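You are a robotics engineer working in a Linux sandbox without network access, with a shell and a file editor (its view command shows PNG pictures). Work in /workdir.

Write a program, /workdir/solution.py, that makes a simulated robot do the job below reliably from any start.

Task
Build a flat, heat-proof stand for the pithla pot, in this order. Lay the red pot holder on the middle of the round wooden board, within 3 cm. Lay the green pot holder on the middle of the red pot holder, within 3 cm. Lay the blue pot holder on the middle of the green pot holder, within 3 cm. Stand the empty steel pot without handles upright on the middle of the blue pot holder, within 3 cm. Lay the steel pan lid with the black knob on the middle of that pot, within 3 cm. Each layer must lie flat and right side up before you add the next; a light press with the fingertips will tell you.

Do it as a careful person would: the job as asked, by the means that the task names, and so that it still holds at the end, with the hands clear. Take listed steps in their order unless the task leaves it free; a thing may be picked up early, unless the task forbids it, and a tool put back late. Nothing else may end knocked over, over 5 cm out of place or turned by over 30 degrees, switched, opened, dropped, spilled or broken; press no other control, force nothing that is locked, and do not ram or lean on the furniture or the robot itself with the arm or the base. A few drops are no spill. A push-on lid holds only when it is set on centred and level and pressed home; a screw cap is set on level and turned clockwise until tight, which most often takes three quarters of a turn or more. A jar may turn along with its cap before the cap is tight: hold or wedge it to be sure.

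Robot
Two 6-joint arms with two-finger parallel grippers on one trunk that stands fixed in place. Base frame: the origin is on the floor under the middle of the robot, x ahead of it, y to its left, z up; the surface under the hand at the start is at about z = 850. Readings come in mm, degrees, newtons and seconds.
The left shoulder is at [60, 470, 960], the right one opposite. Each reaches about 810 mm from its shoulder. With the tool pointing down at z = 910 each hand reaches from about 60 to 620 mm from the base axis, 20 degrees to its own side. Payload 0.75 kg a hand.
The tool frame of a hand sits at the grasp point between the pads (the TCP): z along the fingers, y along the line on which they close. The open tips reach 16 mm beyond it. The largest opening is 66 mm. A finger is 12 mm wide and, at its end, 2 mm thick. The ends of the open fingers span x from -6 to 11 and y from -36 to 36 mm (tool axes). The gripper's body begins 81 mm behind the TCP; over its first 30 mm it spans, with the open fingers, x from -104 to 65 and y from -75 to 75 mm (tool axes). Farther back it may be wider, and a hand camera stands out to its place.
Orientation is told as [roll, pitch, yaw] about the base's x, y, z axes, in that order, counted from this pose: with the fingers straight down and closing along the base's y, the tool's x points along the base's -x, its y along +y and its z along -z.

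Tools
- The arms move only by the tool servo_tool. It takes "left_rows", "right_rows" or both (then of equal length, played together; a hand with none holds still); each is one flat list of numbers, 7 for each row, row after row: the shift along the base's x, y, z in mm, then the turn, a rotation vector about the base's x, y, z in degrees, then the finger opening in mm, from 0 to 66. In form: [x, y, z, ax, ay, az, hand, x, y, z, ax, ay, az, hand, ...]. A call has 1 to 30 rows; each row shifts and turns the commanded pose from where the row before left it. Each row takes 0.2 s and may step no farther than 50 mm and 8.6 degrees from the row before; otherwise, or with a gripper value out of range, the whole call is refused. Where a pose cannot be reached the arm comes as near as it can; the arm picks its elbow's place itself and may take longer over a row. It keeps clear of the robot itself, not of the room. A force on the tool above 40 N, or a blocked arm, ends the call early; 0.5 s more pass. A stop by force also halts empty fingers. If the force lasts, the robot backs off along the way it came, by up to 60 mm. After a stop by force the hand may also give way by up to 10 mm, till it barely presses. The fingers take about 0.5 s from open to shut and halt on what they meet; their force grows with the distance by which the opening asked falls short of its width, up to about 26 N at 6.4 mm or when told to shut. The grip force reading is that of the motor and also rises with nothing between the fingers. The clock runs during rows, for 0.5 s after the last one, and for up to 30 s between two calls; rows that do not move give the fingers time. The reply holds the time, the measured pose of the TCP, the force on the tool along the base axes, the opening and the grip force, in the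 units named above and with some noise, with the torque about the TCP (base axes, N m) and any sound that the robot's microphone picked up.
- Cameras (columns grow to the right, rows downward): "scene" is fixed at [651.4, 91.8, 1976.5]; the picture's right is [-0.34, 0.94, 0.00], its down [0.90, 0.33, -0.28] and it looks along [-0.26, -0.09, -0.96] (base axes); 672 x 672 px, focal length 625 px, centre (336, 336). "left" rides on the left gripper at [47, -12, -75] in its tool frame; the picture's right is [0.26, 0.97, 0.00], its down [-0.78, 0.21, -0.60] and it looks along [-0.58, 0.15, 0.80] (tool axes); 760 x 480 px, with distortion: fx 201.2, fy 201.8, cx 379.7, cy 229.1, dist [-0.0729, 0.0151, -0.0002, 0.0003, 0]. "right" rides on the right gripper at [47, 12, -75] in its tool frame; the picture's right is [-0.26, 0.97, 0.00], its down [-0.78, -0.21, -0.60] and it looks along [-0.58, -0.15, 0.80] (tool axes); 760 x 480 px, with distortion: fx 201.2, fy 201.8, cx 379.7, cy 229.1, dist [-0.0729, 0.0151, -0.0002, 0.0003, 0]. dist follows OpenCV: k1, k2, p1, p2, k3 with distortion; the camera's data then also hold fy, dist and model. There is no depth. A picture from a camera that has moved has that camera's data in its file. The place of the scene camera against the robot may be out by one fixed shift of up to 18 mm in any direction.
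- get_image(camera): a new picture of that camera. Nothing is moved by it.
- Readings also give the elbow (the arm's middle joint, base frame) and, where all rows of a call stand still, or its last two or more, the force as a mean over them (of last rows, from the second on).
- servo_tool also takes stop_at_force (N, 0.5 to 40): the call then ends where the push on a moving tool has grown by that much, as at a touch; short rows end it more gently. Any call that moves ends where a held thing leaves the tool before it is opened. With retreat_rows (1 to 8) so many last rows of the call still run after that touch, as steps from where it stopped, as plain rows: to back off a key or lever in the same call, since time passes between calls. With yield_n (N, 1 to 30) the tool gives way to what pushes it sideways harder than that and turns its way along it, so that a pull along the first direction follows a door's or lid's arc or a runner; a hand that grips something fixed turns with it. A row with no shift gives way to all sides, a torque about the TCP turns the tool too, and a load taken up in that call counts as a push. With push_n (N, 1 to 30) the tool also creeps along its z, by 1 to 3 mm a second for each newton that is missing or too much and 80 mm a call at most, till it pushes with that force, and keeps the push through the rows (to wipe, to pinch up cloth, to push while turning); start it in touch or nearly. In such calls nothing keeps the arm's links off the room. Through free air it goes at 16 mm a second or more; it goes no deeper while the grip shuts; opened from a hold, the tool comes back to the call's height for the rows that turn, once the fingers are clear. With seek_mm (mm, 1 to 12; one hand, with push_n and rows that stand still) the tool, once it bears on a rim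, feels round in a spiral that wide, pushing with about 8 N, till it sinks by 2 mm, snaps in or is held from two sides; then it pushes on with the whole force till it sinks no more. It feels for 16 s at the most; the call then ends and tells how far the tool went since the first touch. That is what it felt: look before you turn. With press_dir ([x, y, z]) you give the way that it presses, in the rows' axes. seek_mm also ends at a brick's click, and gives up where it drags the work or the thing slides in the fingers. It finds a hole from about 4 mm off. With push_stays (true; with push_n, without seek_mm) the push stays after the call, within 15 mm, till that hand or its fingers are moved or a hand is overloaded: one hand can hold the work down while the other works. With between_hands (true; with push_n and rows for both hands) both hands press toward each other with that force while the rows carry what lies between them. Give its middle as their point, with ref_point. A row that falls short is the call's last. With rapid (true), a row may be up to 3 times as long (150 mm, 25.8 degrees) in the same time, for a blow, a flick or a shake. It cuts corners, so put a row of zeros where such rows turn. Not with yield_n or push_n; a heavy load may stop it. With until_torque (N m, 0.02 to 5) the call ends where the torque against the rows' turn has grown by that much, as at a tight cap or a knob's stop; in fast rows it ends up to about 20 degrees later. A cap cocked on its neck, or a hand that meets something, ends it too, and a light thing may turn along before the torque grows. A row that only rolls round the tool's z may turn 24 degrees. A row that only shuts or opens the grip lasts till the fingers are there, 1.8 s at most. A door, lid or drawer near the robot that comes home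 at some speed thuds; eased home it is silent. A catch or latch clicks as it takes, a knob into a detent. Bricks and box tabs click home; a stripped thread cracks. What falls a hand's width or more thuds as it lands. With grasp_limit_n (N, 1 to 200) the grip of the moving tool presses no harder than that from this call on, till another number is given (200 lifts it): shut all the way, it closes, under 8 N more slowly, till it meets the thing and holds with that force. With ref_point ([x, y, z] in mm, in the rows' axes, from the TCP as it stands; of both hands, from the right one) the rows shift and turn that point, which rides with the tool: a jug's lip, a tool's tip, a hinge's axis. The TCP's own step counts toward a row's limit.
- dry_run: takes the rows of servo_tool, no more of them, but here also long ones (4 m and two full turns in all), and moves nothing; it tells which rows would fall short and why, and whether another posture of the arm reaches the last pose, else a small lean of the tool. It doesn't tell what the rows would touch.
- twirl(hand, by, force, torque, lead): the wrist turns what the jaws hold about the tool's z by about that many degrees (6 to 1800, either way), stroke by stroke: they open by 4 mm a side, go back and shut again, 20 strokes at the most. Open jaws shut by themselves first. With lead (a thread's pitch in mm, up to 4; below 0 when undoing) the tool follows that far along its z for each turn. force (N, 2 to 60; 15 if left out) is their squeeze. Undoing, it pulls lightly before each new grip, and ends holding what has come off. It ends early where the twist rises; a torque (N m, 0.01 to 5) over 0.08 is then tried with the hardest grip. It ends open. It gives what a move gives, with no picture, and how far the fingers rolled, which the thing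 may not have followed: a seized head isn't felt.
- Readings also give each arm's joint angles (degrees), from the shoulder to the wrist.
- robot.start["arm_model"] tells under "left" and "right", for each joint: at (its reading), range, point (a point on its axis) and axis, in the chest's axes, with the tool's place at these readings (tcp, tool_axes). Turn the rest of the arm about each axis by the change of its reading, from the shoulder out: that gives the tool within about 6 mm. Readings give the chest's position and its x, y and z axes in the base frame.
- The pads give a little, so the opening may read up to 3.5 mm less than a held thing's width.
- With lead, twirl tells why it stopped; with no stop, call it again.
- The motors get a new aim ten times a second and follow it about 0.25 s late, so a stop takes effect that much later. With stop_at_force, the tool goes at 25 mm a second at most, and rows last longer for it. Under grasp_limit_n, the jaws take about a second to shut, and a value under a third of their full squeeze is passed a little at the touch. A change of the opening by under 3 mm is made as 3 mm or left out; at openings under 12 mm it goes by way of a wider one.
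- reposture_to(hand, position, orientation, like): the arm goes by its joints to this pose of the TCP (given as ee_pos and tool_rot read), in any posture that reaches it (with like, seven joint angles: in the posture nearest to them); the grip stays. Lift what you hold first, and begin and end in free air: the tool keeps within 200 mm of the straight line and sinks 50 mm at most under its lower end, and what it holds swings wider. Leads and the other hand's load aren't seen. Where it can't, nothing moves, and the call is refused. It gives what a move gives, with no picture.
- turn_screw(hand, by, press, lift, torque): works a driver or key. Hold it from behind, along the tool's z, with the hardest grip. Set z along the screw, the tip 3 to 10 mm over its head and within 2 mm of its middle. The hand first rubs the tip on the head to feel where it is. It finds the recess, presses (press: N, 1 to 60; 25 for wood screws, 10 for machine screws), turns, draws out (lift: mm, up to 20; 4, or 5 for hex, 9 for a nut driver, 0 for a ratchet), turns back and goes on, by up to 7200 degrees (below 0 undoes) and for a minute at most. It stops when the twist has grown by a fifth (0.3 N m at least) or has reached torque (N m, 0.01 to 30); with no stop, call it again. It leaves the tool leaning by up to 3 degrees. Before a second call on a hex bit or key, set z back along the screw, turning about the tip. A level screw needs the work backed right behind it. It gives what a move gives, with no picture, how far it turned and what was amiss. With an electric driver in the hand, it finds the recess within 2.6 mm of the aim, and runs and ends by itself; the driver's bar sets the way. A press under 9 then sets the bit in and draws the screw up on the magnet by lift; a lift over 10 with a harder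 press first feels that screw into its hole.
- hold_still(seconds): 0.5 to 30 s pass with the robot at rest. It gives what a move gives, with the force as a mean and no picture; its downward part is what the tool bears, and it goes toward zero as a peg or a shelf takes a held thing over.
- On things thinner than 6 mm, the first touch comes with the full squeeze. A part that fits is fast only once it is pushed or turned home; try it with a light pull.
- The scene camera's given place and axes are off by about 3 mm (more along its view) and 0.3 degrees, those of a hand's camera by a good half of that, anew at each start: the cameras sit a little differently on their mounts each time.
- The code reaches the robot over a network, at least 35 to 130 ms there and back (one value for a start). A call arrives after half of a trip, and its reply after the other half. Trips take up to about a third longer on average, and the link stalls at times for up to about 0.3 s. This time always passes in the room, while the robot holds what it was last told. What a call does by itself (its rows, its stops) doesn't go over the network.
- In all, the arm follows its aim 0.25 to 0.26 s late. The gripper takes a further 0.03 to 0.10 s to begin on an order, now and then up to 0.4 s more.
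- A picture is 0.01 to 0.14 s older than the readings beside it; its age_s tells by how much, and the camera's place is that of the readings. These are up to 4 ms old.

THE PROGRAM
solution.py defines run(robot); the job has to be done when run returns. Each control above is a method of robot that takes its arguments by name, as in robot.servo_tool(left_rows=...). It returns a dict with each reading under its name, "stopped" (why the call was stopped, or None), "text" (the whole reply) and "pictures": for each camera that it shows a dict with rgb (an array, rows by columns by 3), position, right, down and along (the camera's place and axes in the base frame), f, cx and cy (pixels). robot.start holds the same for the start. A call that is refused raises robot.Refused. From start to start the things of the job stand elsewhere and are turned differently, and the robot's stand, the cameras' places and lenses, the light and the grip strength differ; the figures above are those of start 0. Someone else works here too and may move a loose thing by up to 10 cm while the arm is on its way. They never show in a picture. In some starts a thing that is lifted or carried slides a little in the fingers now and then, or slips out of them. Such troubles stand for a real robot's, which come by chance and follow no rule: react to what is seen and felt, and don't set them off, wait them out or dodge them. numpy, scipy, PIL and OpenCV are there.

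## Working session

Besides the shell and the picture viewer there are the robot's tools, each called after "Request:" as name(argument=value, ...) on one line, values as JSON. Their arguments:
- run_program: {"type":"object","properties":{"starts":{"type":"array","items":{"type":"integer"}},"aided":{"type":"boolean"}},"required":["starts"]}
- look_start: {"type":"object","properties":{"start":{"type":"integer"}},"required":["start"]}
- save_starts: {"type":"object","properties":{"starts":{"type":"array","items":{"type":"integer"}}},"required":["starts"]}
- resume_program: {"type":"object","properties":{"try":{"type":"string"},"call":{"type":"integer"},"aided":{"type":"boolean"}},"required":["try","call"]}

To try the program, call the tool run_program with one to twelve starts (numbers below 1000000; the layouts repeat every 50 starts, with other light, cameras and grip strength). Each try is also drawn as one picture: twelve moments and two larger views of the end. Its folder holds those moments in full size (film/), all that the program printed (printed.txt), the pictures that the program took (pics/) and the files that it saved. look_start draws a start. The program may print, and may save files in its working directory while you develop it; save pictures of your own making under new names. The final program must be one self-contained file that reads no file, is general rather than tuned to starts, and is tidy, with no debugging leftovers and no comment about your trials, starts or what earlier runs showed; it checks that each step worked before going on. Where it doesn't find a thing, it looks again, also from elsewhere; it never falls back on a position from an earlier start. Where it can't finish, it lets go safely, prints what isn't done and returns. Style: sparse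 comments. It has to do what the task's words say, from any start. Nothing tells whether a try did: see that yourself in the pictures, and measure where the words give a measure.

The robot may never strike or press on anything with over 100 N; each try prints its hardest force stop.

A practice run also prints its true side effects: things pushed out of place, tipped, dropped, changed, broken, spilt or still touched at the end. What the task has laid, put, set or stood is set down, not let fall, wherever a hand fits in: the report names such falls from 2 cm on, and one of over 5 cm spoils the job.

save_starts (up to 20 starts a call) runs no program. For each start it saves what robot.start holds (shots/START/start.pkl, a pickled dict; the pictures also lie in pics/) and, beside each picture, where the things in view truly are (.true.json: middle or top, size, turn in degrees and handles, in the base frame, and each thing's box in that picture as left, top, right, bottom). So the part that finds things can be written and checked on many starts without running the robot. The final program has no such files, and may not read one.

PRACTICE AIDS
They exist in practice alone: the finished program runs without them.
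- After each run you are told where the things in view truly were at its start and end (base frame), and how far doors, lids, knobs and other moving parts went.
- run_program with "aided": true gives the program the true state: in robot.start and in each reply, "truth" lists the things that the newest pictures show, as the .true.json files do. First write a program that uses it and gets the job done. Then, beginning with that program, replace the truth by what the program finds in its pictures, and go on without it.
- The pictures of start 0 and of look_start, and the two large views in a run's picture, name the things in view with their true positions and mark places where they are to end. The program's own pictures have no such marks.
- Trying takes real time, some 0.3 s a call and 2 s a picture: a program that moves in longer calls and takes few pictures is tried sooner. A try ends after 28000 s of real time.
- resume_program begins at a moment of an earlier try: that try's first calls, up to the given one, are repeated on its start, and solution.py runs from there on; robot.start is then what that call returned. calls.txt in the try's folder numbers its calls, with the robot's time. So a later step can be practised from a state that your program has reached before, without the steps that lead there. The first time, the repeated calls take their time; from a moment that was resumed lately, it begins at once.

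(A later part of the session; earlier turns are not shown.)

```bash
cd /workdir && wc -l src/*.py && cat src/a_head.py src/c_arm.py
```

```text
  114 src/a_head.py
  352 src/b_vision.py
  152 src/c_arm.py
  126 src/d_plan.py
  354 src/e_job.py
 1098 total
"""Stack three pot holders, a pot and its lid on the round board.

The scene camera finds the things, a hand's camera guides each grip. A pot holder is pinched by
its loop, the pot by its rim, the lid by its knob. What one grip cannot bring to the stack is set
down on free counter on the way and taken anew. Units: mm, degrees, newtons.
"""
from contextlib import suppress
from dataclasses import dataclass, field

import cv2
import numpy as np
from scipy import ndimage
from scipy.spatial.transform import Rotation

X, Y, Z = np.eye(3)
COUNTER = 850.0

HOLDER_HALF, HOLDER_CORNER, HOLDER_THICK = 91.0, 34.0, 10.5
LOOP_HALF, LOOP_END, LOOP_CORD = 11.2, 113.5, 2.45
BOARD_RADIUS, BOARD_THICK = 115.0, 22.0
POT_RADIUS, POT_MOUTH, POT_FLARE, POT_HEIGHT = 79.0, 68.8, 3.6, 88.0
LID_RADIUS, LID_HEIGHT = 121.0, 39.0

DOWN = np.diag([-1.0, 1.0, -1.0])
UPPER_ARM, FOREARM, HAND = 306.0, 300.0, 200.0
LONGEST, LONGEST_LADEN = 590.0, 568.0
TIP, PAD_MIDDLE, WIDE = 16.0, 2.5, 66.0
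CLEARANCE, TALLEST = 35.0, 150.0


def turn(vector):
    return Rotation.from_rotvec(vector, degrees=True).as_matrix()


def turn_of(matrix):
    return Rotation.from_matrix(matrix).as_rotvec(degrees=True)


def yawed(angle):
    return turn(np.multiply.outer(angle, Z))


def norm(v):
    return np.linalg.norm(v, axis=-1)


def heading(v):
    return np.degrees(np.arctan2(v[..., 1], v[..., 0]))


def circle(radius, z=0.0, count=48):
    a = np.arange(count) * 2 * np.pi / count
    return np.stack([radius * np.cos(a), radius * np.sin(a), np.full(count, z)], axis=1)


def grid(*axes):
    return np.stack(np.meshgrid(*axes, indexing="ij"), axis=-1)


@dataclass
class Pose:
    """A place and its axes; either may be an array of many."""
    p: np.ndarray
    R: np.ndarray = field(default_factory=lambda: np.eye(3))

    def __matmul__(self, other):
        return Pose(self.p + (self.R @ other.p[..., None])[..., 0], self.R @ other.R)

    def __getitem__(self, index):
        return Pose(self.p[index], self.R[index])

    def inverse(self):
        return Pose(-self.p @ self.R, self.R.T)

    def points(self, local):
        return self.p[..., None, :] + local @ np.swapaxes(self.R, -1, -2)

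    def shifted(self, by):
        return Pose(self.p + by, self.R)

    def backed(self, by):
        return self.shifted(-by * self.R[..., 2])

    @property
    def yaw(self):
        return float(heading(self.R[:, 0]))

    @property
    def lean(self):
        """The rotation vector that takes the vertical to this pose's z."""
        axis = np.cross(Z, self.R[:, 2])
        return axis / max(norm(axis), 1e-9) * np.degrees(np.arccos(np.clip(self.R[2, 2], -1, 1)))

    def levelled(self):
        return Pose(self.p, turn(-self.lean) @ self.R)


def stacked(poses):
    return Pose(np.array([pose.p for pose in poses]), np.array([pose.R for pose in poses]))


def spun(places, step):
    """Each of these places, level and turned to every step degrees."""
    return stacked([Pose(place, R) for place in places for R in yawed(np.arange(0, 360, step))])


def limited(v, length):
    return v * min(1.0, length / max(norm(v), 1e-9))


class Trouble(Exception):
    """A step went wrong; the job goes on from a new look."""



# ---------------------------------------------------------------- moving

BODY = grid([-104, -50, 10, 70], [-75, 0, 75], [-72]).reshape(-1, 3)
FINGERS = grid([2], [-36, 0, 36], [TIP]).reshape(-1, 3)
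JOINT = grid([-45, 45], [-45, 45], [0]).reshape(-1, 3)


def excess(value, allowed, unit):
    return np.square(np.maximum(value - allowed, 0) / unit)


class Arm:
    """The hand truly lies off its reading by bias and twist (in the waist's axes); looks correct both."""

    def __init__(self, robot, side):
        self.robot, self.side, self.sign = robot, side, 1 if side == "left" else -1
        self.shoulder = np.array([60.0, 470.0 * self.sign, 960.0])
        self.home = Pose(np.array([120.0, 250.0 * self.sign, 1070.0]), yawed(-75.0 * self.sign) @ DOWN)
        self.bias, self.twist, self.grip, self.failed_grips = np.zeros(3), np.zeros(3), WIDE, []
        self.read(robot.start)
        self.command = self.reading

    def read(self, reply):
        R = Rotation.from_euler("xyz", reply[f"{self.side}_tool_rot"], degrees=True).as_matrix()
        self.reading = Pose(np.array(reply[f"{self.side}_ee_pos"], float), R @ DOWN)
        self.opening, self.elbow = reply[f"{self.side}_opening"], np.array(reply[f"{self.side}_elbow"])
        self.upthrust = reply[f"{self.side}_ft_force"][2]

    def wrist(self, tool):
        return tool.backed(HAND).p - self.shoulder

    def error(self, tool):
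        return turn(yawed(heading(self.wrist(tool))) @ self.twist)

    @property
    def tool(self):
        return Pose(self.reading.p + self.bias, self.error(self.reading) @ self.reading.R)

    def as_read(self, tool):
        return Pose(tool.p - self.bias, np.swapaxes(self.error(tool), -1, -2) @ tool.R)

    def calibrate(self, tool):
        """Take this for the hand's true pose, as far as that is believable."""
        self.bias = limited(tool.p - self.reading.p, 35.0)
        self.twist = limited(turn_of(tool.R @ self.reading.R.T) @ yawed(heading(self.wrist(self.reading))), 11.0)

    def posture(self, tool):
        """The span from shoulder to wrist, and the wrist's bend and spin."""
        wrist = self.wrist(tool)
        span, bearing = norm(wrist), np.radians(heading(wrist))
        fold = np.arccos(np.clip((FOREARM ** 2 + span ** 2 - UPPER_ARM ** 2) / (2 * FOREARM * span), -1, 1))
        rise = np.arcsin(wrist[..., 2] / span) - fold
        forearm = np.stack([np.cos(rise) * np.cos(bearing), np.cos(rise) * np.sin(bearing), np.sin(rise)], axis=-1)
        along = (forearm[..., None, :] @ tool.R)[..., 0, :]
        return span, np.degrees(np.arccos(np.clip(along[..., 2], -1, 1))), heading(along * [-1, 1, 1])

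    def strain(self, tool):
        """Below 3 where the arm is at ease, above 30 where it cannot get."""
        span, bend, spin = self.posture(tool)
        return (excess(span, 520, 35) + excess(span, LONGEST_LADEN - 6, 4) + excess(-span, -280, 25) + excess(bend, 110, 4)
                + excess(-bend, -25, 4) + excess(np.abs(spin), 130, 35) + excess(np.abs(spin), 158, 2))

    def failures(self, tools):
        """How often a grip much like this has failed."""
        return sum((norm(tools.p - failed.p) < 25) & ((tools.R * failed.R).sum(axis=(-1, -2)) > 2.95)
                   for failed in self.failed_grips)

    def within_reach(self, tool):
        """The pose drawn in as far as need be: a nearly straight arm reads its own friction as an overload."""
        wrist, longest = self.wrist(self.as_read(tool)), LONGEST if self.grip else LONGEST_LADEN
        flat = wrist * [1, 1, 0]
        return tool.shifted(limited(flat, np.sqrt(max(longest ** 2 - wrist[2] ** 2, 1.0))) - flat)

    def play(self, commands, pace):
        """Lead the commanded pose through these, by at most pace mm a row."""
        rows = []
        for command in commands:
            step = np.r_[command.p - self.command.p, turn_of(command.R @ self.command.R.T)]
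            count = int(max(norm(step[:3]) / pace, norm(step[3:]) / min(8.0, pace / 3))) + 1
            rows += [[*step / count, self.grip]] * count
            self.command = command
        for first in range(0, len(rows), 30):
            reply = self.robot.servo_tool(**{f"{self.side}_rows": np.ravel(rows[first:first + 30]).tolist()})
            self.read(reply)
            if reply["stopped"]:
                self.command = self.reading
                raise Trouble(f"the {self.side} arm was stopped: {reply['stopped']}")

    def follow(self, tools, pace=30.0, keep_lead=True):
        """Go through these true poses. The lead is what the command needs against sag and friction."""
        shift = limited(self.command.p - self.reading.p, 45.0) * keep_lead
        R = turn(limited(turn_of(self.command.R @ self.reading.R.T), 10.0) * keep_lead)
        aims = [self.as_read(self.within_reach(tool)) for tool in tools]
        self.play([Pose(aim.p + shift, R @ aim.R) for aim in aims], pace)

    def settle(self, tool, within=4.0, leeway=6.0, pace=20.0):
        """Come to this pose, within so many mm sideways and leeway in height."""
        aim = tool = self.within_reach(tool)
        for _ in range(7):
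            self.follow([aim], pace)
            miss = self.tool.p - tool.p
            high_enough = abs(miss[2]) < leeway
            if high_enough and norm(miss[:2]) < within and norm(turn_of(self.tool.R @ tool.R.T)) < 0.7 * within:
                return
            aim = tool.shifted(miss * Z * high_enough)

    def touch_down(self, tool, deepest):
        """Sink on the vertical through this pose till the hand meets something, then ease the push.

        Returns the height that the arm read at the touch; None if it met nothing down to deepest mm under the pose.
        """
        step = np.clip(norm(self.wrist(tool)[:2]) / 170, 1.5, 3.0)
        stalls, most_stalls, most_force = 0, 12, 20.0
        while self.tool.p[2] > tool.p[2] - deepest:
            before = self.tool.p
            aside = limited((tool.p - before) * [0.5, 0.5, 0], 2.0) * (stalls == 0)
            self.play([self.command.shifted(aside - step * Z)], 10.0)
            if before[2] - self.tool.p[2] > 0.4 * step and self.upthrust < most_force + 5:
                stalls, most_stalls, most_force = 0, 3, self.upthrust + 5
                continue
            stalls += 1
            if stalls >= most_stalls or self.upthrust > most_force:
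                height = self.reading.p[2]
                self.play([self.command.shifted((min(stalls, 3) + 1.5) * step * Z)], 10.0)
                return height
        return None

    def slide(self, way):
        """Shift the hand a few mm that way along what it touches, without lifting off."""
        start = self.reading.p
        for _ in range(3):
            lifting = max(self.command.p[2] - self.reading.p[2] + 2, 0)
            self.play([self.command.shifted(4 * way - lifting * Z)], 6.0)
            if (self.reading.p - start) @ way > 2.5:
                return

    def set_fingers(self, opening):
        self.grip = opening
        self.play([self.command] * 4, 10.0)

    def view(self):
        picture = self.robot.get_image(camera=self.side)["pictures"][self.side]
        view = View(picture, self.tool @ self.reading.inverse())
        view.hide_fingers(self.tool, self.opening)
        return view

    def hide_in(self, view):
        wrist = self.tool.backed(HAND).p
        view.hide(np.vstack([self.tool.points(np.vstack([0.85 * BODY, FINGERS / 2])), wrist + JOINT]))
        view.hide(np.vstack([wrist + JOINT, self.elbow + JOINT]))
```

```bash
cd /workdir && cat src/e_job.py
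```

```text
# ---------------------------------------------------------------- the job

WELL_CENTRED, CENTRED, FLAT, MOST_MOVES = 19.0, 26.0, 11.0, 8


class Stuck(Exception):
    """The job cannot be finished."""


@dataclass
class Load:
    """A thing in a hand: its pose in the tool's axes, and where it was taken from."""
    arm: Arm
    thing: Thing
    hold: Pose
    source: Pose

    @property
    def pose(self):
        return self.arm.tool @ self.hold

    @property
    def gripped(self):
        return self.thing.width[0] < self.arm.opening < self.thing.width[1]

    def tool_for(self, pose, above=0.0):
        return pose.shifted(above * Z) @ self.hold.inverse()


class Job:
    def __init__(self, robot):
        self.robot = robot
        self.arms = [Arm(robot, "left"), Arm(robot, "right")]
        self.layers = [Board("round board"), Holder("red pot holder", 0), Holder("green pot holder", 1),
                       Holder("blue pot holder", 2), Pot("steel pot"), Lid("pan lid")]
        self.built = 1
        self.clutter = self.counter = self.load = self.probe = None
        self.probe_error = np.zeros(3), np.zeros(3)
        self.felt, self.moves = {}, dict.fromkeys(self.layers, 0)

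    # -- knowing where things are

    def heights(self, without=None):
        heights = np.full(CELLS.shape[:2], COUNTER) if self.clutter is None else self.clutter.copy()
        if without is not None:
            heights[without.distance(without.pose, CELLS) < 20] = COUNTER
        for thing in self.layers:
            if thing is not without and thing.pose is not None:
                heights = np.maximum(heights, thing.top * (thing.distance(thing.pose, CELLS) < CELL / 2))
        return heights

    def scene(self):
        view = View(self.robot.get_image(camera="scene")["pictures"]["scene"])
        for arm in self.arms:
            arm.hide_in(view)
        return view

    def offset(self, level):
        """How far this layer's middle is from that of the layer that belongs under it."""
        base, thing = self.layers[level - 1:level + 1]
        return norm(thing.middles(thing.pose) - base.middles(base.pose)).max()

    def resting_height(self, thing, places):
        """The height of the thing's origin if it lies at these places, on the counter or on a lower layer."""
        z = np.full(places.shape[:-1], COUNTER + thing.rise)
        for base in self.layers[:self.layers.index(thing)]:
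            if base.pose is not None:
                over = norm(places[..., :2] - base.pose.p[:2]) < 0.8 * base.radius
                z = np.maximum(z, over * (base.top + thing.rise))
        return z

    def find(self, view, thing, within=np.inf, slack=FROM_ABOVE):
        """The thing's pose, no farther than this from where it was, or None."""
        places = CELLS[30::thing.stride, ::thing.stride].reshape(-1, 3).copy()
        if thing.pose is not None:
            places = places[norm(places[:, :2] - thing.pose.p[:2]) < within]
        places[:, 2] = self.resting_height(thing, places)
        guess = thing.search(view, places)
        pose = thing.refine(view, guess, slack)
        return pose and view.at_height(pose, self.resting_height(thing, guess.p)).levelled()

    def seek(self, thing):
        """Look once more from above, then from each hand in several places."""
        pose = self.find(self.scene(), thing)
        for arm in self.arms:
            for bearing in (-50, -15, 20):
                if pose is None:
                    R = yawed(bearing * arm.sign)
                    self.travel(arm, Pose(arm.shoulder + R @ [330, 0, 170], R @ DOWN))
                    pose = self.find(arm.view(), thing, slack=FROM_HAND)
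            self.park(arm)
        if pose is None:
            raise Stuck(f"the {thing.name} was not found")
        return pose

    def survey(self):
        """With the hands clear, find every layer that is not covered, from the top down."""
        for arm in self.arms:
            self.park(arm)
        view = self.scene()
        for level, thing in reversed(list(enumerate(self.layers))):
            known = thing.pose is not None and thing is not self.layers[-1]
            if known and self.offset(level + 1) < CENTRED:
                continue
            over = [t for t in self.layers[level + 1:] if known and norm(t.pose.p[:2] - thing.pose.p[:2]) < 150]
            pose = self.find(view, thing, 150)
            if pose is None and level + 1 < self.built:
                pose = Pose(np.r_[self.layers[level + 1].pose.p[:2], thing.pose.p[2]], thing.pose.R)
            thing.pose = pose or (thing.pose if over else self.find(view, thing) or self.seek(thing))
            thing.hide_in(view, thing.pose)
        if self.clutter is None:
            self.clutter, self.counter = find_clutter(view, self.layers), find_counter(self.layers)

    def glance(self):
        """While a thing is held, notice whether another that is in plain view has been moved."""
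        view = self.scene()
        self.load.thing.hide_in(view, self.load.pose)
        for thing in self.layers[self.built - 1:]:
            if thing is not self.load.thing and view.share_seen(thing.pose.points(thing.rim())) > 0.7:
                pose = self.find(view, thing, 130)
                if pose is not None and norm(pose.p - thing.pose.p) > 12:
                    thing.pose = pose

    # -- the empty hand

    def travel(self, arm, tool):
        arm.follow([*route(arm, arm.tool, tool, padded(self.heights()))[1], tool], 40.0, keep_lead=False)

    def park(self, arm):
        if norm(arm.tool.p - arm.home.p) > 50:
            self.travel(arm, arm.home)

    def press(self, thing):
        """Feel with the fingertips at what height the arm reads this layer's top."""
        if self.probe is None:
            place = self.layers[0].pose.p
            options = [(arm, yawed(heading(place - arm.shoulder)) @ turn(-Y * lean) @ DOWN, lean / 10)
                       for arm in self.arms for lean in (0, 10, 20, 30)]
            self.probe = min(options, key=lambda o: o[0].strain(Pose(place + 190 * Z, o[1])) + o[2])[:2]
        arm, R = self.probe
        arm.bias, arm.twist = self.probe_error
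        spot, arm.grip = thing.press_spot(R)
        tool = Pose(spot, R).backed(TIP)
        self.travel(arm, arm.within_reach(tool.shifted(55 * Z)))
        if isinstance(thing, Steel):
            self.sight(arm, thing, FROM_HAND / 3, needed=False)
        else:
            self.sight(arm, thing, FROM_HAND, needed=False)
            self.probe_error = arm.bias, arm.twist
        arm.settle(tool.shifted(20 * Z), 4.0, 8.0)
        self.felt[thing] = arm.touch_down(tool, 30) or np.nan
        arm.follow([tool.shifted(50 * Z)], keep_lead=False)

    def lies_flat(self, thing, base):
        self.press(thing)
        return abs(self.felt[thing] - self.felt[base] - (thing.top - base.top)) < FLAT

    # -- taking and setting down

    def seat(self, thing, R):
        base = self.layers[self.built - 1]
        middles = base.middles(base.pose) - thing.middles(Pose(np.zeros(3), R))
        return Pose(np.r_[middles.mean(axis=0), base.top + thing.rise], R)

    def choose(self, thing):
        seats = stacked([self.seat(thing, R) for R in yawed(np.arange(0, 360, 15))])
        base = self.layers[self.built - 1]
        apart = np.abs(heading(seats.R[:, :, 0] @ base.pose.R))
        # A loop right over the one below is in the fingers' way; opposite loops make the pile lopsided.
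        drawbacks = (3.0 * (apart < 25) + apart / 150) * bool(thing.overhang and base.overhang)
        move = Planner(self.arms, thing, self.heights(thing), self.counter).best(seats, drawbacks)
        if move.cost > HOPELESS:
            raise Stuck(f"no grip on the {thing.name} is within reach")
        return move

    def sight(self, arm, thing, slack, needed=True):
        """Correct the hand's pose by how its camera sees the thing."""
        seen = thing.refine(arm.view(), thing.pose, slack)
        if seen is None and needed:
            raise Trouble(f"the {thing.name} is not where it was")
        if seen is None:
            return
        relative, before = arm.tool.inverse() @ seen, thing.pose
        arm.calibrate(before @ relative.inverse())
        thing.pose = arm.tool @ relative
        if norm(thing.pose.p - before.p) > 25:
            raise Trouble(f"the {thing.name} has been moved")

    def take(self, arm, thing, grip):
        arm.grip = thing.gape
        wrist = (thing.pose @ grip).backed(HAND + 75)
        peek = turn(thing.peek * limited(np.cross(-Z, thing.pose.p - wrist.p), 1.0))
        self.travel(arm, arm.within_reach(Pose(wrist.p, peek @ wrist.R).backed(-HAND)))
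        self.sight(arm, thing, FROM_HAND)
        for back in (45, 24, 24, 24):
            arm.settle((thing.pose @ grip).backed(back))
            expected = thing.pose.inverse() @ arm.tool
            self.sight(arm, thing, FROM_CLOSE)
            if back < 45 and norm((thing.pose @ expected).p - arm.tool.p) < 4:
                break
        tool = thing.pose @ grip
        if isinstance(thing, Holder):
            arm.settle(tool.shifted(8 * Z), 1.8, 4.0)
            arm.touch_down(tool, 10)
            if arm.tool.p[2] > tool.p[2] + 3:
                arm.touch_down(tool, 10)
            arm.slide(-thing.pose.R[:, 0])
        else:
            arm.settle(tool, 2.5, 3.0, 10.0)
        miss = arm.tool.p - tool.p
        if norm(miss[:2]) > 11 or miss[2] > 7:
            raise Trouble(f"the fingers did not get to the {thing.name}")
        arm.set_fingers(0.0)
        self.load = Load(arm, thing, arm.tool.inverse() @ thing.pose, thing.pose.levelled())
        self.check_grip()

    def check_grip(self):
        if not self.load.gripped:
            raise Trouble(f"the {self.load.thing.name} is not in the fingers")

    def measure_hold(self):
        """See anew how the thing sits in the fingers."""
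        self.check_grip()
        load = self.load
        seen = load.thing.refine(load.arm.view(), load.pose, FROM_HAND / 3)
        if seen is not None:
            hold = load.arm.tool.inverse() @ seen
            slide = hold.R @ (hold.inverse().p - load.hold.inverse().p)
            if abs(slide[1]) < 7 and norm(slide) < 25:
                load.hold = hold

    def carry(self, goal):
        load = self.load
        start, end = load.tool_for(load.pose.levelled()), load.tool_for(goal, CLEARANCE)
        cost, way = route(load.arm, start, end, padded(self.heights(load.thing)), load.hold, load.thing.underside)
        for first in range(0, len(way), 8):
            load.arm.follow(way[first:first + 8])
            self.check_grip()
        self.measure_hold()

    def align(self, goal):
        """Hover over the goal, by what the scene camera sees of the thing."""
        load, arm = self.load, self.load.arm
        for _ in range(3):
            arm.settle(load.tool_for(goal, 28), 4.0, 9.0)
            view, believed = self.scene(), load.pose
            seen = load.thing.refine(view, believed, FROM_ABOVE)
            shift = np.zeros(3) if seen is None else view.at_height(seen, believed.p[2]).p - believed.p
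            arm.bias = arm.bias + shift
            if norm(shift) < 8:
                return

    def set_down(self, goal):
        load, arm = self.load, self.load.arm
        arm.settle(load.tool_for(goal, 18), 3.0, 9.0)
        self.check_grip()
        if isinstance(load.thing, Holder):
            arm.touch_down(load.tool_for(goal), 4)
        elif arm.touch_down(load.tool_for(goal), 40):
            arm.follow([arm.tool], 6.0, keep_lead=False)
        else:
            raise Trouble(f"the {load.thing.name} met nothing to rest on")
        self.let_go(arm)

    def let_go(self, arm):
        if self.load is not None:
            thing, pose = self.load.thing, self.load.pose.levelled()
            thing.pose, self.load = Pose(np.r_[pose.p[:2], self.resting_height(thing, pose.p)], pose.R), None
            arm.set_fingers(thing.gape)
        arm.follow([arm.tool.backed(70)], 15.0, keep_lead=False)

    def lay(self, thing):
        for arm in self.arms:
            self.park(arm)
        move = self.choose(thing)
        move.arm.failed_grips.append(thing.pose @ move.grip)
        self.take(move.arm, thing, move.grip)
        move.arm.settle(self.load.tool_for(self.load.source, CLEARANCE), 6.0, 12.0, 10.0)
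        self.measure_hold()
        self.glance()
        goal = self.seat(thing, move.goal.R) if move.onto_stack else move.goal
        self.carry(goal)
        self.align(goal)
        self.set_down(goal)
        move.arm.failed_grips.pop()

    def recover(self):
        """Put back what is still held, get the hands clear, and trust no earlier correction."""
        load = self.load
        if load is not None and load.gripped:
            self.carry(load.source)
            self.set_down(load.source)
        elif load is not None:
            self.let_go(load.arm)
        else:
            for arm in self.arms:
                if norm(arm.tool.p - arm.home.p) > 50:
                    self.let_go(arm)
        for arm in self.arms:
            arm.calibrate(arm.reading)

    # -- the whole

    def advance(self):
        """Look, then check the newest layer or bring it nearer to its place."""
        self.survey()
        while self.built > 1 and self.offset(self.built - 1) > CENTRED:
            self.built -= 1
        if self.built == len(self.layers):
            return True
        base, thing = self.layers[self.built - 1:self.built + 1]
        if base not in self.felt:
            self.press(base)
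        elif self.offset(self.built) < (WELL_CENTRED if self.moves[thing] < 3 else CENTRED) and self.lies_flat(thing, base):
            self.built += 1
        elif self.moves[thing] < MOST_MOVES:
            self.moves[thing] += 1
            self.lay(thing)
        else:
            raise Stuck(f"the {thing.name} would not lie flat in the middle")
        return False

    def build(self):
        troubled = False
        for _ in range(60):
            try:
                if troubled:
                    self.recover()
                troubled = False
                if self.advance():
                    return
            except Trouble as trouble:
                print(f"Trying again: {trouble}")
                troubled = True
        raise Stuck("too many steps went wrong")

    def withdraw(self):
        for _ in range(3):
            with suppress(Trouble, self.robot.Refused):
                self.recover()
                for arm in self.arms:
                    self.park(arm)
                return


def run(robot):
    job = Job(robot)
    try:
        job.build()
        print("Done: each layer lies flat on the middle of the one below.")
    except (Stuck, robot.Refused) as reason:
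        job.withdraw()
        print(f"Stopped: {reason}. Not in place: {', '.join(thing.name for thing in job.layers[job.built:])}.")
```

```bash
cd /workdir && cat src/b_vision.py
```

```text
# ---------------------------------------------------------------- seeing

class View:
    """One picture and the camera that took it."""

    def __init__(self, picture, frame=Pose(np.zeros(3))):
        self.rgb = cv2.GaussianBlur(np.asarray(picture["rgb"], np.float32), (0, 0), 0.8)
        self.grey = self.rgb.min(axis=2)
        self.eye = frame.p + frame.R @ picture["position"]
        self.axes = np.array([frame.R @ picture[k] for k in ("right", "down", "along")])
        self.focal = np.array([picture["f"], picture.get("fy", picture["f"])])
        self.centre = np.array([picture["cx"], picture["cy"]])
        self.dist = np.array(picture.get("dist", np.zeros(5)), float)
        self.clear = np.zeros(self.grey.shape, np.uint8)
        self.clear[3:-3, 3:-3] = 1

    def hide(self, points):
        cv2.fillConvexPoly(self.clear, cv2.convexHull(self.pixels(points.reshape(-1, 3)).astype(np.int32)), 0)

    def hide_fingers(self, tool, opening):
        finger = np.array([(-8, -2, 17), (12, -2, 17), (-8, 4, 17), (12, 4, 17), (29, 2, -42),
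                           (29, 26, -42), (-28, 0, -50), (-28, 26, -50), (24, 36, -68)])
        for side in (1, -1):
            self.hide(tool.points((finger + Y * opening / 2) * [1, side, 1]))
        self.clear = cv2.erode(self.clear, np.ones((5, 5)))
        self.clear[int(0.8 * len(self.clear)):] = 0

    def pixels(self, points):
        seen = (points - self.eye) @ self.axes.T
        flat = seen[..., :2] / np.maximum(seen[..., 2:], 1.0)
        r2 = np.minimum(flat[..., :1] ** 2 + flat[..., 1:] ** 2, 9.0)
        gain = 1 + r2 * (self.dist[0] + r2 * (self.dist[1] + r2 * self.dist[4]))
        return np.clip(self.centre + self.focal * flat * gain, -5000, 5000)

    def rays(self, pixels):
        flat = ((pixels - self.centre) / self.focal)[:, None]
        flat = cv2.undistortPointsIter(flat, np.eye(3), self.dist, None, None, (3, 40, 1e-6))[:, 0]
        rays = np.c_[flat, np.ones(len(flat))] @ self.axes
        return rays / norm(rays)[:, None]

    def sample(self, image, points, order=1):
        """The image's values at these points of the room; NaN where they are not in view."""
        at = np.moveaxis(self.pixels(points), -1, 0)[::-1]
        image = np.where(self.clear > 0, image, np.nan)
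        return ndimage.map_coordinates(image, at, order=order, cval=np.nan)

    def share_seen(self, points):
        return np.isfinite(self.sample(self.grey, points)).mean()

    def at_height(self, pose, z):
        """The pose slid along its line of sight to the height z."""
        return Pose(self.eye + (pose.p - self.eye) * (z - self.eye[2]) / (pose.p[..., 2:] - self.eye[2]), pose.R)


FROM_ABOVE = np.array([35, 35, 12, 0.3, 0.3, 30])
FROM_HAND = np.array([30, 30, 15, 6, 6, 15])
FROM_CLOSE = np.array([8, 8, 1.5, 0.6, 0.6, 3])


def fit(view, misses, pixels, pose, slack, scales, bleed=0.0):
    """Move a pose till the rays through the outline's pixels graze the thing.

    slack: how far it may be expected to shift and turn. scales: the tolerance of each round, in
    pixels. bleed: by about how many pixels blur widens the outline.
    Returns the pose and where the rays that agree with it cross the thing's own plane.
    """
    rays = view.rays(pixels)

    def moved(x):
        return Pose(pose.p + x[:3], turn(x[3:6]) @ pose.R)

    def residuals(x):
        trial = moved(x)
        eye, along = (view.eye - trial.p) @ trial.R, rays @ trial.R
        dip = np.minimum(along[:, 2], -0.05)
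        slope = along[:, :2] / dip[:, None]
        hits = eye[:2] - slope * eye[2]
        return misses(hits, slope) * view.focal[0] * -dip / max(eye[2], 10.0) - bleed - x[6], hits

    x, stiffness = np.zeros(7), 1 / np.square([*slack, 0.1 + 0.5 * bleed])
    for scale in np.repeat(scales, 5):
        r = residuals(x)[0]
        J = np.stack([residuals(x + d)[0] - r for d in 0.05 * np.eye(7)], axis=1) / 0.05
        w = 0.3 / scale ** 2 / (1 + (r / scale) ** 2) ** 2
        x -= np.linalg.solve(J.T @ (J * w[:, None]) + np.diag(stiffness), J.T @ (w * r) + stiffness * x)
    r, hits = residuals(x)
    return moved(x), hits[np.abs(r) < 1.5]


def coverage(hits):
    """The share of the way round on which an outline was seen."""
    return np.count_nonzero(np.bincount((heading(hits) % 360 // 10).astype(int)) > 1) / 36


def edge_miss(beyond, normal, slope, rounding=0.0, half_height=0.0):
    """How far rays pass outside an upright, rounded edge."""
    skew = (slope * normal).sum(axis=1)
    return (beyond + rounding - half_height * np.abs(skew)) / np.hypot(1, skew) - rounding


def outward(v):
    length = norm(v)
    return length, v / np.maximum(length, 1e-9)[:, None]


class Thing:
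    """pose: where it was last seen, z up. rise: from its foot to the pose's origin."""
    peek = overhang = 0.0

    def __init__(self, name):
        self.name, self.pose = name, None

    @property
    def top(self):
        return self.pose.p[2] - self.rise + self.height

    def middles(self, pose):
        """The middle of its body, and that of the whole with what sticks out."""
        return pose.p[:2] + np.outer([0, self.overhang / 2], pose.R[:2, 0])

    def distance(self, pose, points):
        """From the outline to these points, seen from above; below 0 inside."""
        return norm(points[..., :2] - pose.p[..., :2]) - self.radius

    @property
    def underside(self):
        rim = self.rim()
        return np.vstack([rim, 0.6 * rim[::3], np.zeros(3)]) - self.rise * Z

    def rim(self):
        return circle(self.radius, count=24)

    def hide_in(self, view, pose):
        rim = 1.04 * self.rim()[:24]
        view.hide(pose.points(np.vstack([rim, rim - self.rise * Z])))

    def press_spot(self, R):
        """Where the fingertips press on it, and how far apart."""
        return np.r_[self.pose.p[:2], self.top], 12.0

    def search(self, view, places):
        """The likeliest of these places, as a pose."""
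        return Pose(places[np.argmax(self.likeness(view, Pose(places)))])


class Coloured(Thing):
    stride = 3
    FACE = np.vstack([circle(r, count=n) for r, n in ((20, 6), (50, 14), (80, 22))])

    def likeness(self, view, poses):
        tint = view.sample(self.tint(view.rgb), poses.points(self.FACE), order=0)
        return np.clip(np.nan_to_num(tint), 0, self.full_tint).mean(axis=-1)

    def outline(self, view, guess):
        """The pixels that bound the patch of this colour."""
        tint, spots = self.tint(view.rgb), guess.points(self.FACE)
        face = view.sample(tint, spots)
        coloured = face > 0.4 * self.full_tint
        if coloured.sum() < 4:
            return np.empty((0, 2))
        level = self.edge_level * np.median(face[coloured])
        labels, _ = ndimage.label((tint > level) & (view.clear > 0))
        met = view.sample(labels, spots[coloured], order=0)
        patch = cv2.dilate(np.isin(labels, met[met > 0]).astype(np.uint8), np.ones((3, 3)))
        fine = cv2.resize(tint * patch, None, fx=3, fy=3) > level
        contours, _ = cv2.findContours(fine.astype(np.uint8), cv2.RETR_LIST, cv2.CHAIN_APPROX_NONE)
        pixels = (np.vstack(contours)[::4, 0] + 0.5) / 3 - 0.5
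        column, row = np.round(pixels).astype(int).T
        return pixels[cv2.erode(view.clear, np.ones((5, 5)))[row, column] > 0]


class Board(Coloured):
    radius, height, rise = BOARD_RADIUS, BOARD_THICK, BOARD_THICK / 2
    full_tint, edge_level, bleed = 15.0, 0.35, 0.5

    def tint(self, rgb):
        return rgb[..., :2].min(axis=2) - 1.15 * rgb[..., 2]

    def misses(self, hits, slope):
        length, normal = outward(hits)
        return edge_miss(length - self.radius, normal, slope, 2.0, self.rise - 2)

    def refine(self, view, guess, slack):
        pixels = self.outline(view, guess)
        if len(pixels) < 40:
            return None
        pose, hits = fit(view, self.misses, pixels, guess, slack, (8, 3, 1), self.bleed)
        return pose if coverage(hits) > 0.4 else None


class Holder(Coloured):
    """The origin is the middle of the square; x points to the loop."""
    radius, height, rise, overhang = 115.0, HOLDER_THICK, 6.0, LOOP_END - HOLDER_HALF
    gape, width, peek = 44.0, (12.0, 24.0), 10.0
    full_tint, edge_level, bleed = 35.0, 0.2, 0.8
    CORD = np.array([(98, 9, 0), (103, 9, 0), (108, 6, 0), (111, 0, 0), (108, -6, 0), (103, -9, 0), (98, -9, 0)])

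    def __init__(self, name, channel):
        super().__init__(name)
        self.channel = channel

    def distance(self, pose, points):
        local = (points - pose.p) @ pose.R
        past = np.abs(local[..., :2]) - (HOLDER_HALF - HOLDER_CORNER)
        square = norm(np.maximum(past, 0)) + np.minimum(past.max(axis=-1), 0) - HOLDER_CORNER
        return np.minimum(square, norm(local[..., :2] - [LOOP_END - LOOP_HALF, 0]) - LOOP_HALF)

    def rim(self):
        side = np.array([(91, -57, 0), (91, -28, 0), (91, 0, 0), (91, 28, 0), (91, 57, 0), (81, 81, 0)])
        return np.vstack([*(side @ R for R in yawed(np.arange(4) * 90)), (LOOP_END, -22, 0), (LOOP_END, 22, 0)])

    def grips(self):
        """Across the loop, with the fingertips on the counter."""
        for lean, inner_edge in ((0, 96.5), (15, 95.5), (-15, 99.5), (30, 95.0), (-30, 103.0)):
            R = turn(Y * lean)
            tips = np.array([inner_edge + 8.5 * R[0, 0], 0, 8.5 * abs(R[2, 0]) - self.rise])
            for side, cost in ((0, 0.0), (180, 0.7)):
                tool = Pose(tips, R @ yawed(side) @ DOWN) @ Pose(-TIP * Z - PAD_MIDDLE * X)
                yield tool, cost + abs(lean) / 3

    def tint(self, rgb):
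        return rgb[..., self.channel] - 1.15 * np.delete(rgb, self.channel, axis=2).max(axis=2)

    def square_misses(self, hits, slope):
        past = np.abs(hits) - (HOLDER_HALF - HOLDER_CORNER)
        length, normal = outward(np.maximum(past, 0))
        beyond = length + np.minimum(past.max(axis=1), 0) - HOLDER_CORNER
        return edge_miss(beyond, normal * np.sign(hits), slope, 1.5)

    def misses(self, hits, slope):
        spine = np.clip(hits[:, :1], HOLDER_HALF - 10, LOOP_END - LOOP_HALF) * [1, 0]
        length, normal = outward(hits - spine)
        loop = edge_miss(np.abs(length - LOOP_HALF + LOOP_CORD) - LOOP_CORD, normal, slope, LOOP_CORD)
        return np.minimum(self.square_misses(hits, slope), loop)

    def search(self, view, places):
        guess = super().search(view, places)
        pixels = self.outline(view, guess)
        if len(pixels) < 40:
            return guess
        fits = [fit(view, self.square_misses, pixels, Pose(guess.p, yawed(a)), FROM_ABOVE, (8, 3, 1), self.bleed)
                for a in (0, 30, 60)]
        square = max(fits, key=lambda f: len(f[1]))[0]
        sides = square @ Pose(np.zeros(3), yawed(np.arange(4) * 90))
        return Pose(square.p, sides.R[np.argmax(self.loop_contrast(view, sides))])

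    def loop_contrast(self, view, poses):
        chroma = 1.5 * view.rgb[..., self.channel] - 0.5 * view.rgb.sum(axis=2)
        on, left, right = (view.sample(chroma, poses.points(self.CORD + Y * y)) for y in (0, 26, -26))
        return np.nan_to_num(on - np.fmax(left, right)).mean(axis=-1)

    def refine(self, view, guess, slack):
        pixels = self.outline(view, guess)
        if len(pixels) < 40:
            return None
        guesses = (guess @ Pose(aside * Y) for aside in (0, -5, 5))
        fits = [fit(view, self.misses, pixels, g, slack, (20, 8, 3, 1), self.bleed) for g in guesses]
        pose, hits = max(fits, key=lambda f: len(f[1]))
        agreeing = len(hits) / len(pixels)
        return pose if agreeing > max(0.5, 1.02 - coverage(hits)) and coverage(hits) > 0.15 else None


class Steel(Thing):
    """A bright thing with circular edges: (radius, height, 1 where it is brighter inside, else -1)."""
    stride = 1

    def contrast(self, view, poses, bright, dark):
        bright, dark = (view.sample(view.grey, poses.points(p), order=0) for p in (bright, dark))
        return np.nan_to_num(np.clip((bright - dark) / (bright + dark + 20), -0.2, 0.2)).mean(axis=-1)

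    def misses(self, hits, slope):
        misses = []
        for radius, z, _ in self.edges:
            length, normal = outward(hits + z * slope)
            misses.append(edge_miss(length - radius, normal, slope, 0.5))
        return np.choose(np.abs(misses).argmin(axis=0), misses)

    def edge_pixels(self, view, pose, width):
        steps, found = np.arange(-width, width + 0.1, 0.5), []
        for radius, z, sign in self.edges:
            spokes = pose.points(circle(1, count=144) * (radius + steps)[:, None, None] + z * Z)
            profile = view.sample(view.grey, spokes)
            drop = np.nan_to_num(sign * (profile[:-4] - profile[4:]))
            best = spokes[2:-2][drop.argmax(axis=0), np.arange(144)]
            found.append(view.pixels(best[drop.max(axis=0) > 5]))
        return np.vstack(found)

    def likeliest(self, view, guess, slack):
        """Scatter poses round the guess, then ever closer round the best of them."""
        random, best = np.random.default_rng(0), np.zeros((1, 6))
        for spread in (0.6, 0.2, 0.07):
            x = random.choice(best, 8000) + spread * slack * random.normal(size=(8000, 6))
            poses = Pose(guess.p + x[:, :3], turn(x[:, 3:] * [1, 1, 0]) @ guess.R)
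            order = np.argsort(-self.likeness(view, poses))
            best = x[order[:30]]
        return poses[order[0]]

    def refine(self, view, guess, slack):
        pose = self.likeliest(view, guess, slack)
        for width in (8, 5, 4):
            pixels = self.edge_pixels(view, pose, width)
            if len(pixels) < 30:
                return None
            pose, hits = fit(view, self.misses, pixels, pose, slack, (width / 2, 1))
        good = coverage(hits) > 0.3 and self.likeness(view, pose) > self.least_likeness
        return pose if good else None


class Pot(Steel):
    """The origin is the middle of the rim."""
    radius, height, rise = POT_RADIUS, POT_HEIGHT, POT_HEIGHT
    edges, least_likeness = ((POT_RADIUS, 0, 1), (POT_MOUTH, -POT_FLARE, -1)), 0.1
    gape, width = 56.0, (2.5, 16.0)

    def grips(self):
        """Over the rim, leaning so that the outer finger bears on both flange and wall."""
        for lean, depth, cost in ((12, 33, 0.0), (20, 19, 2.0), (30, 12, 8.0)):
            tips = np.array([POT_RADIUS - 5.5 - depth * np.tan(np.radians(lean)), 0, -depth])
            for side in (90, -90):
                tool = Pose(tips, turn(Y * lean) @ yawed(side) @ DOWN) @ Pose(-TIP * Z - PAD_MIDDLE * X)
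                for R in yawed(np.arange(0, 360, 15)):
                    yield Pose(np.zeros(3), R) @ tool, cost

    def press_spot(self, R):
        """On the rim, one fingertip at either end of a chord."""
        return self.pose.p + yawed(heading(R[:, 0])) @ (67 * X), WIDE

    def likeness(self, view, poses):
        flange = circle((POT_RADIUS + POT_MOUTH) / 2, -POT_FLARE / 2, 30)
        beside = circle(POT_RADIUS + 5, 0, 30), circle(POT_MOUTH - 4, -POT_FLARE, 30)
        return sum(self.contrast(view, poses, flange, dark) for dark in beside)


class Lid(Steel):
    """The origin is the middle of the brim."""
    radius, height, rise = LID_RADIUS, LID_HEIGHT, 1.0
    edges, least_likeness = ((LID_RADIUS, 0, 1),), 0.06
    gape, width = WIDE, (22.0, 36.0)

    def grips(self):
        """Across the knob."""
        for lean, cost in ((20, 0.0), (5, 0.5), (35, 2.0)):
            tool = Pose(Z * (LID_HEIGHT - 6), turn(-Y * lean) @ DOWN) @ Pose(-9 * Z - PAD_MIDDLE * X)
            for R in yawed(np.arange(0, 360, 15)):
                yield Pose(np.zeros(3), R) @ tool, cost

    def likeness(self, view, poses):
        brim = self.contrast(view, poses, circle(LID_RADIUS - 6, 2, 30), circle(LID_RADIUS + 5, 0, 30))
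        knob = self.contrast(view, poses, circle(34, 20, 8), circle(9, LID_HEIGHT - 3, 8))
        return brim + 0.4 * knob
```

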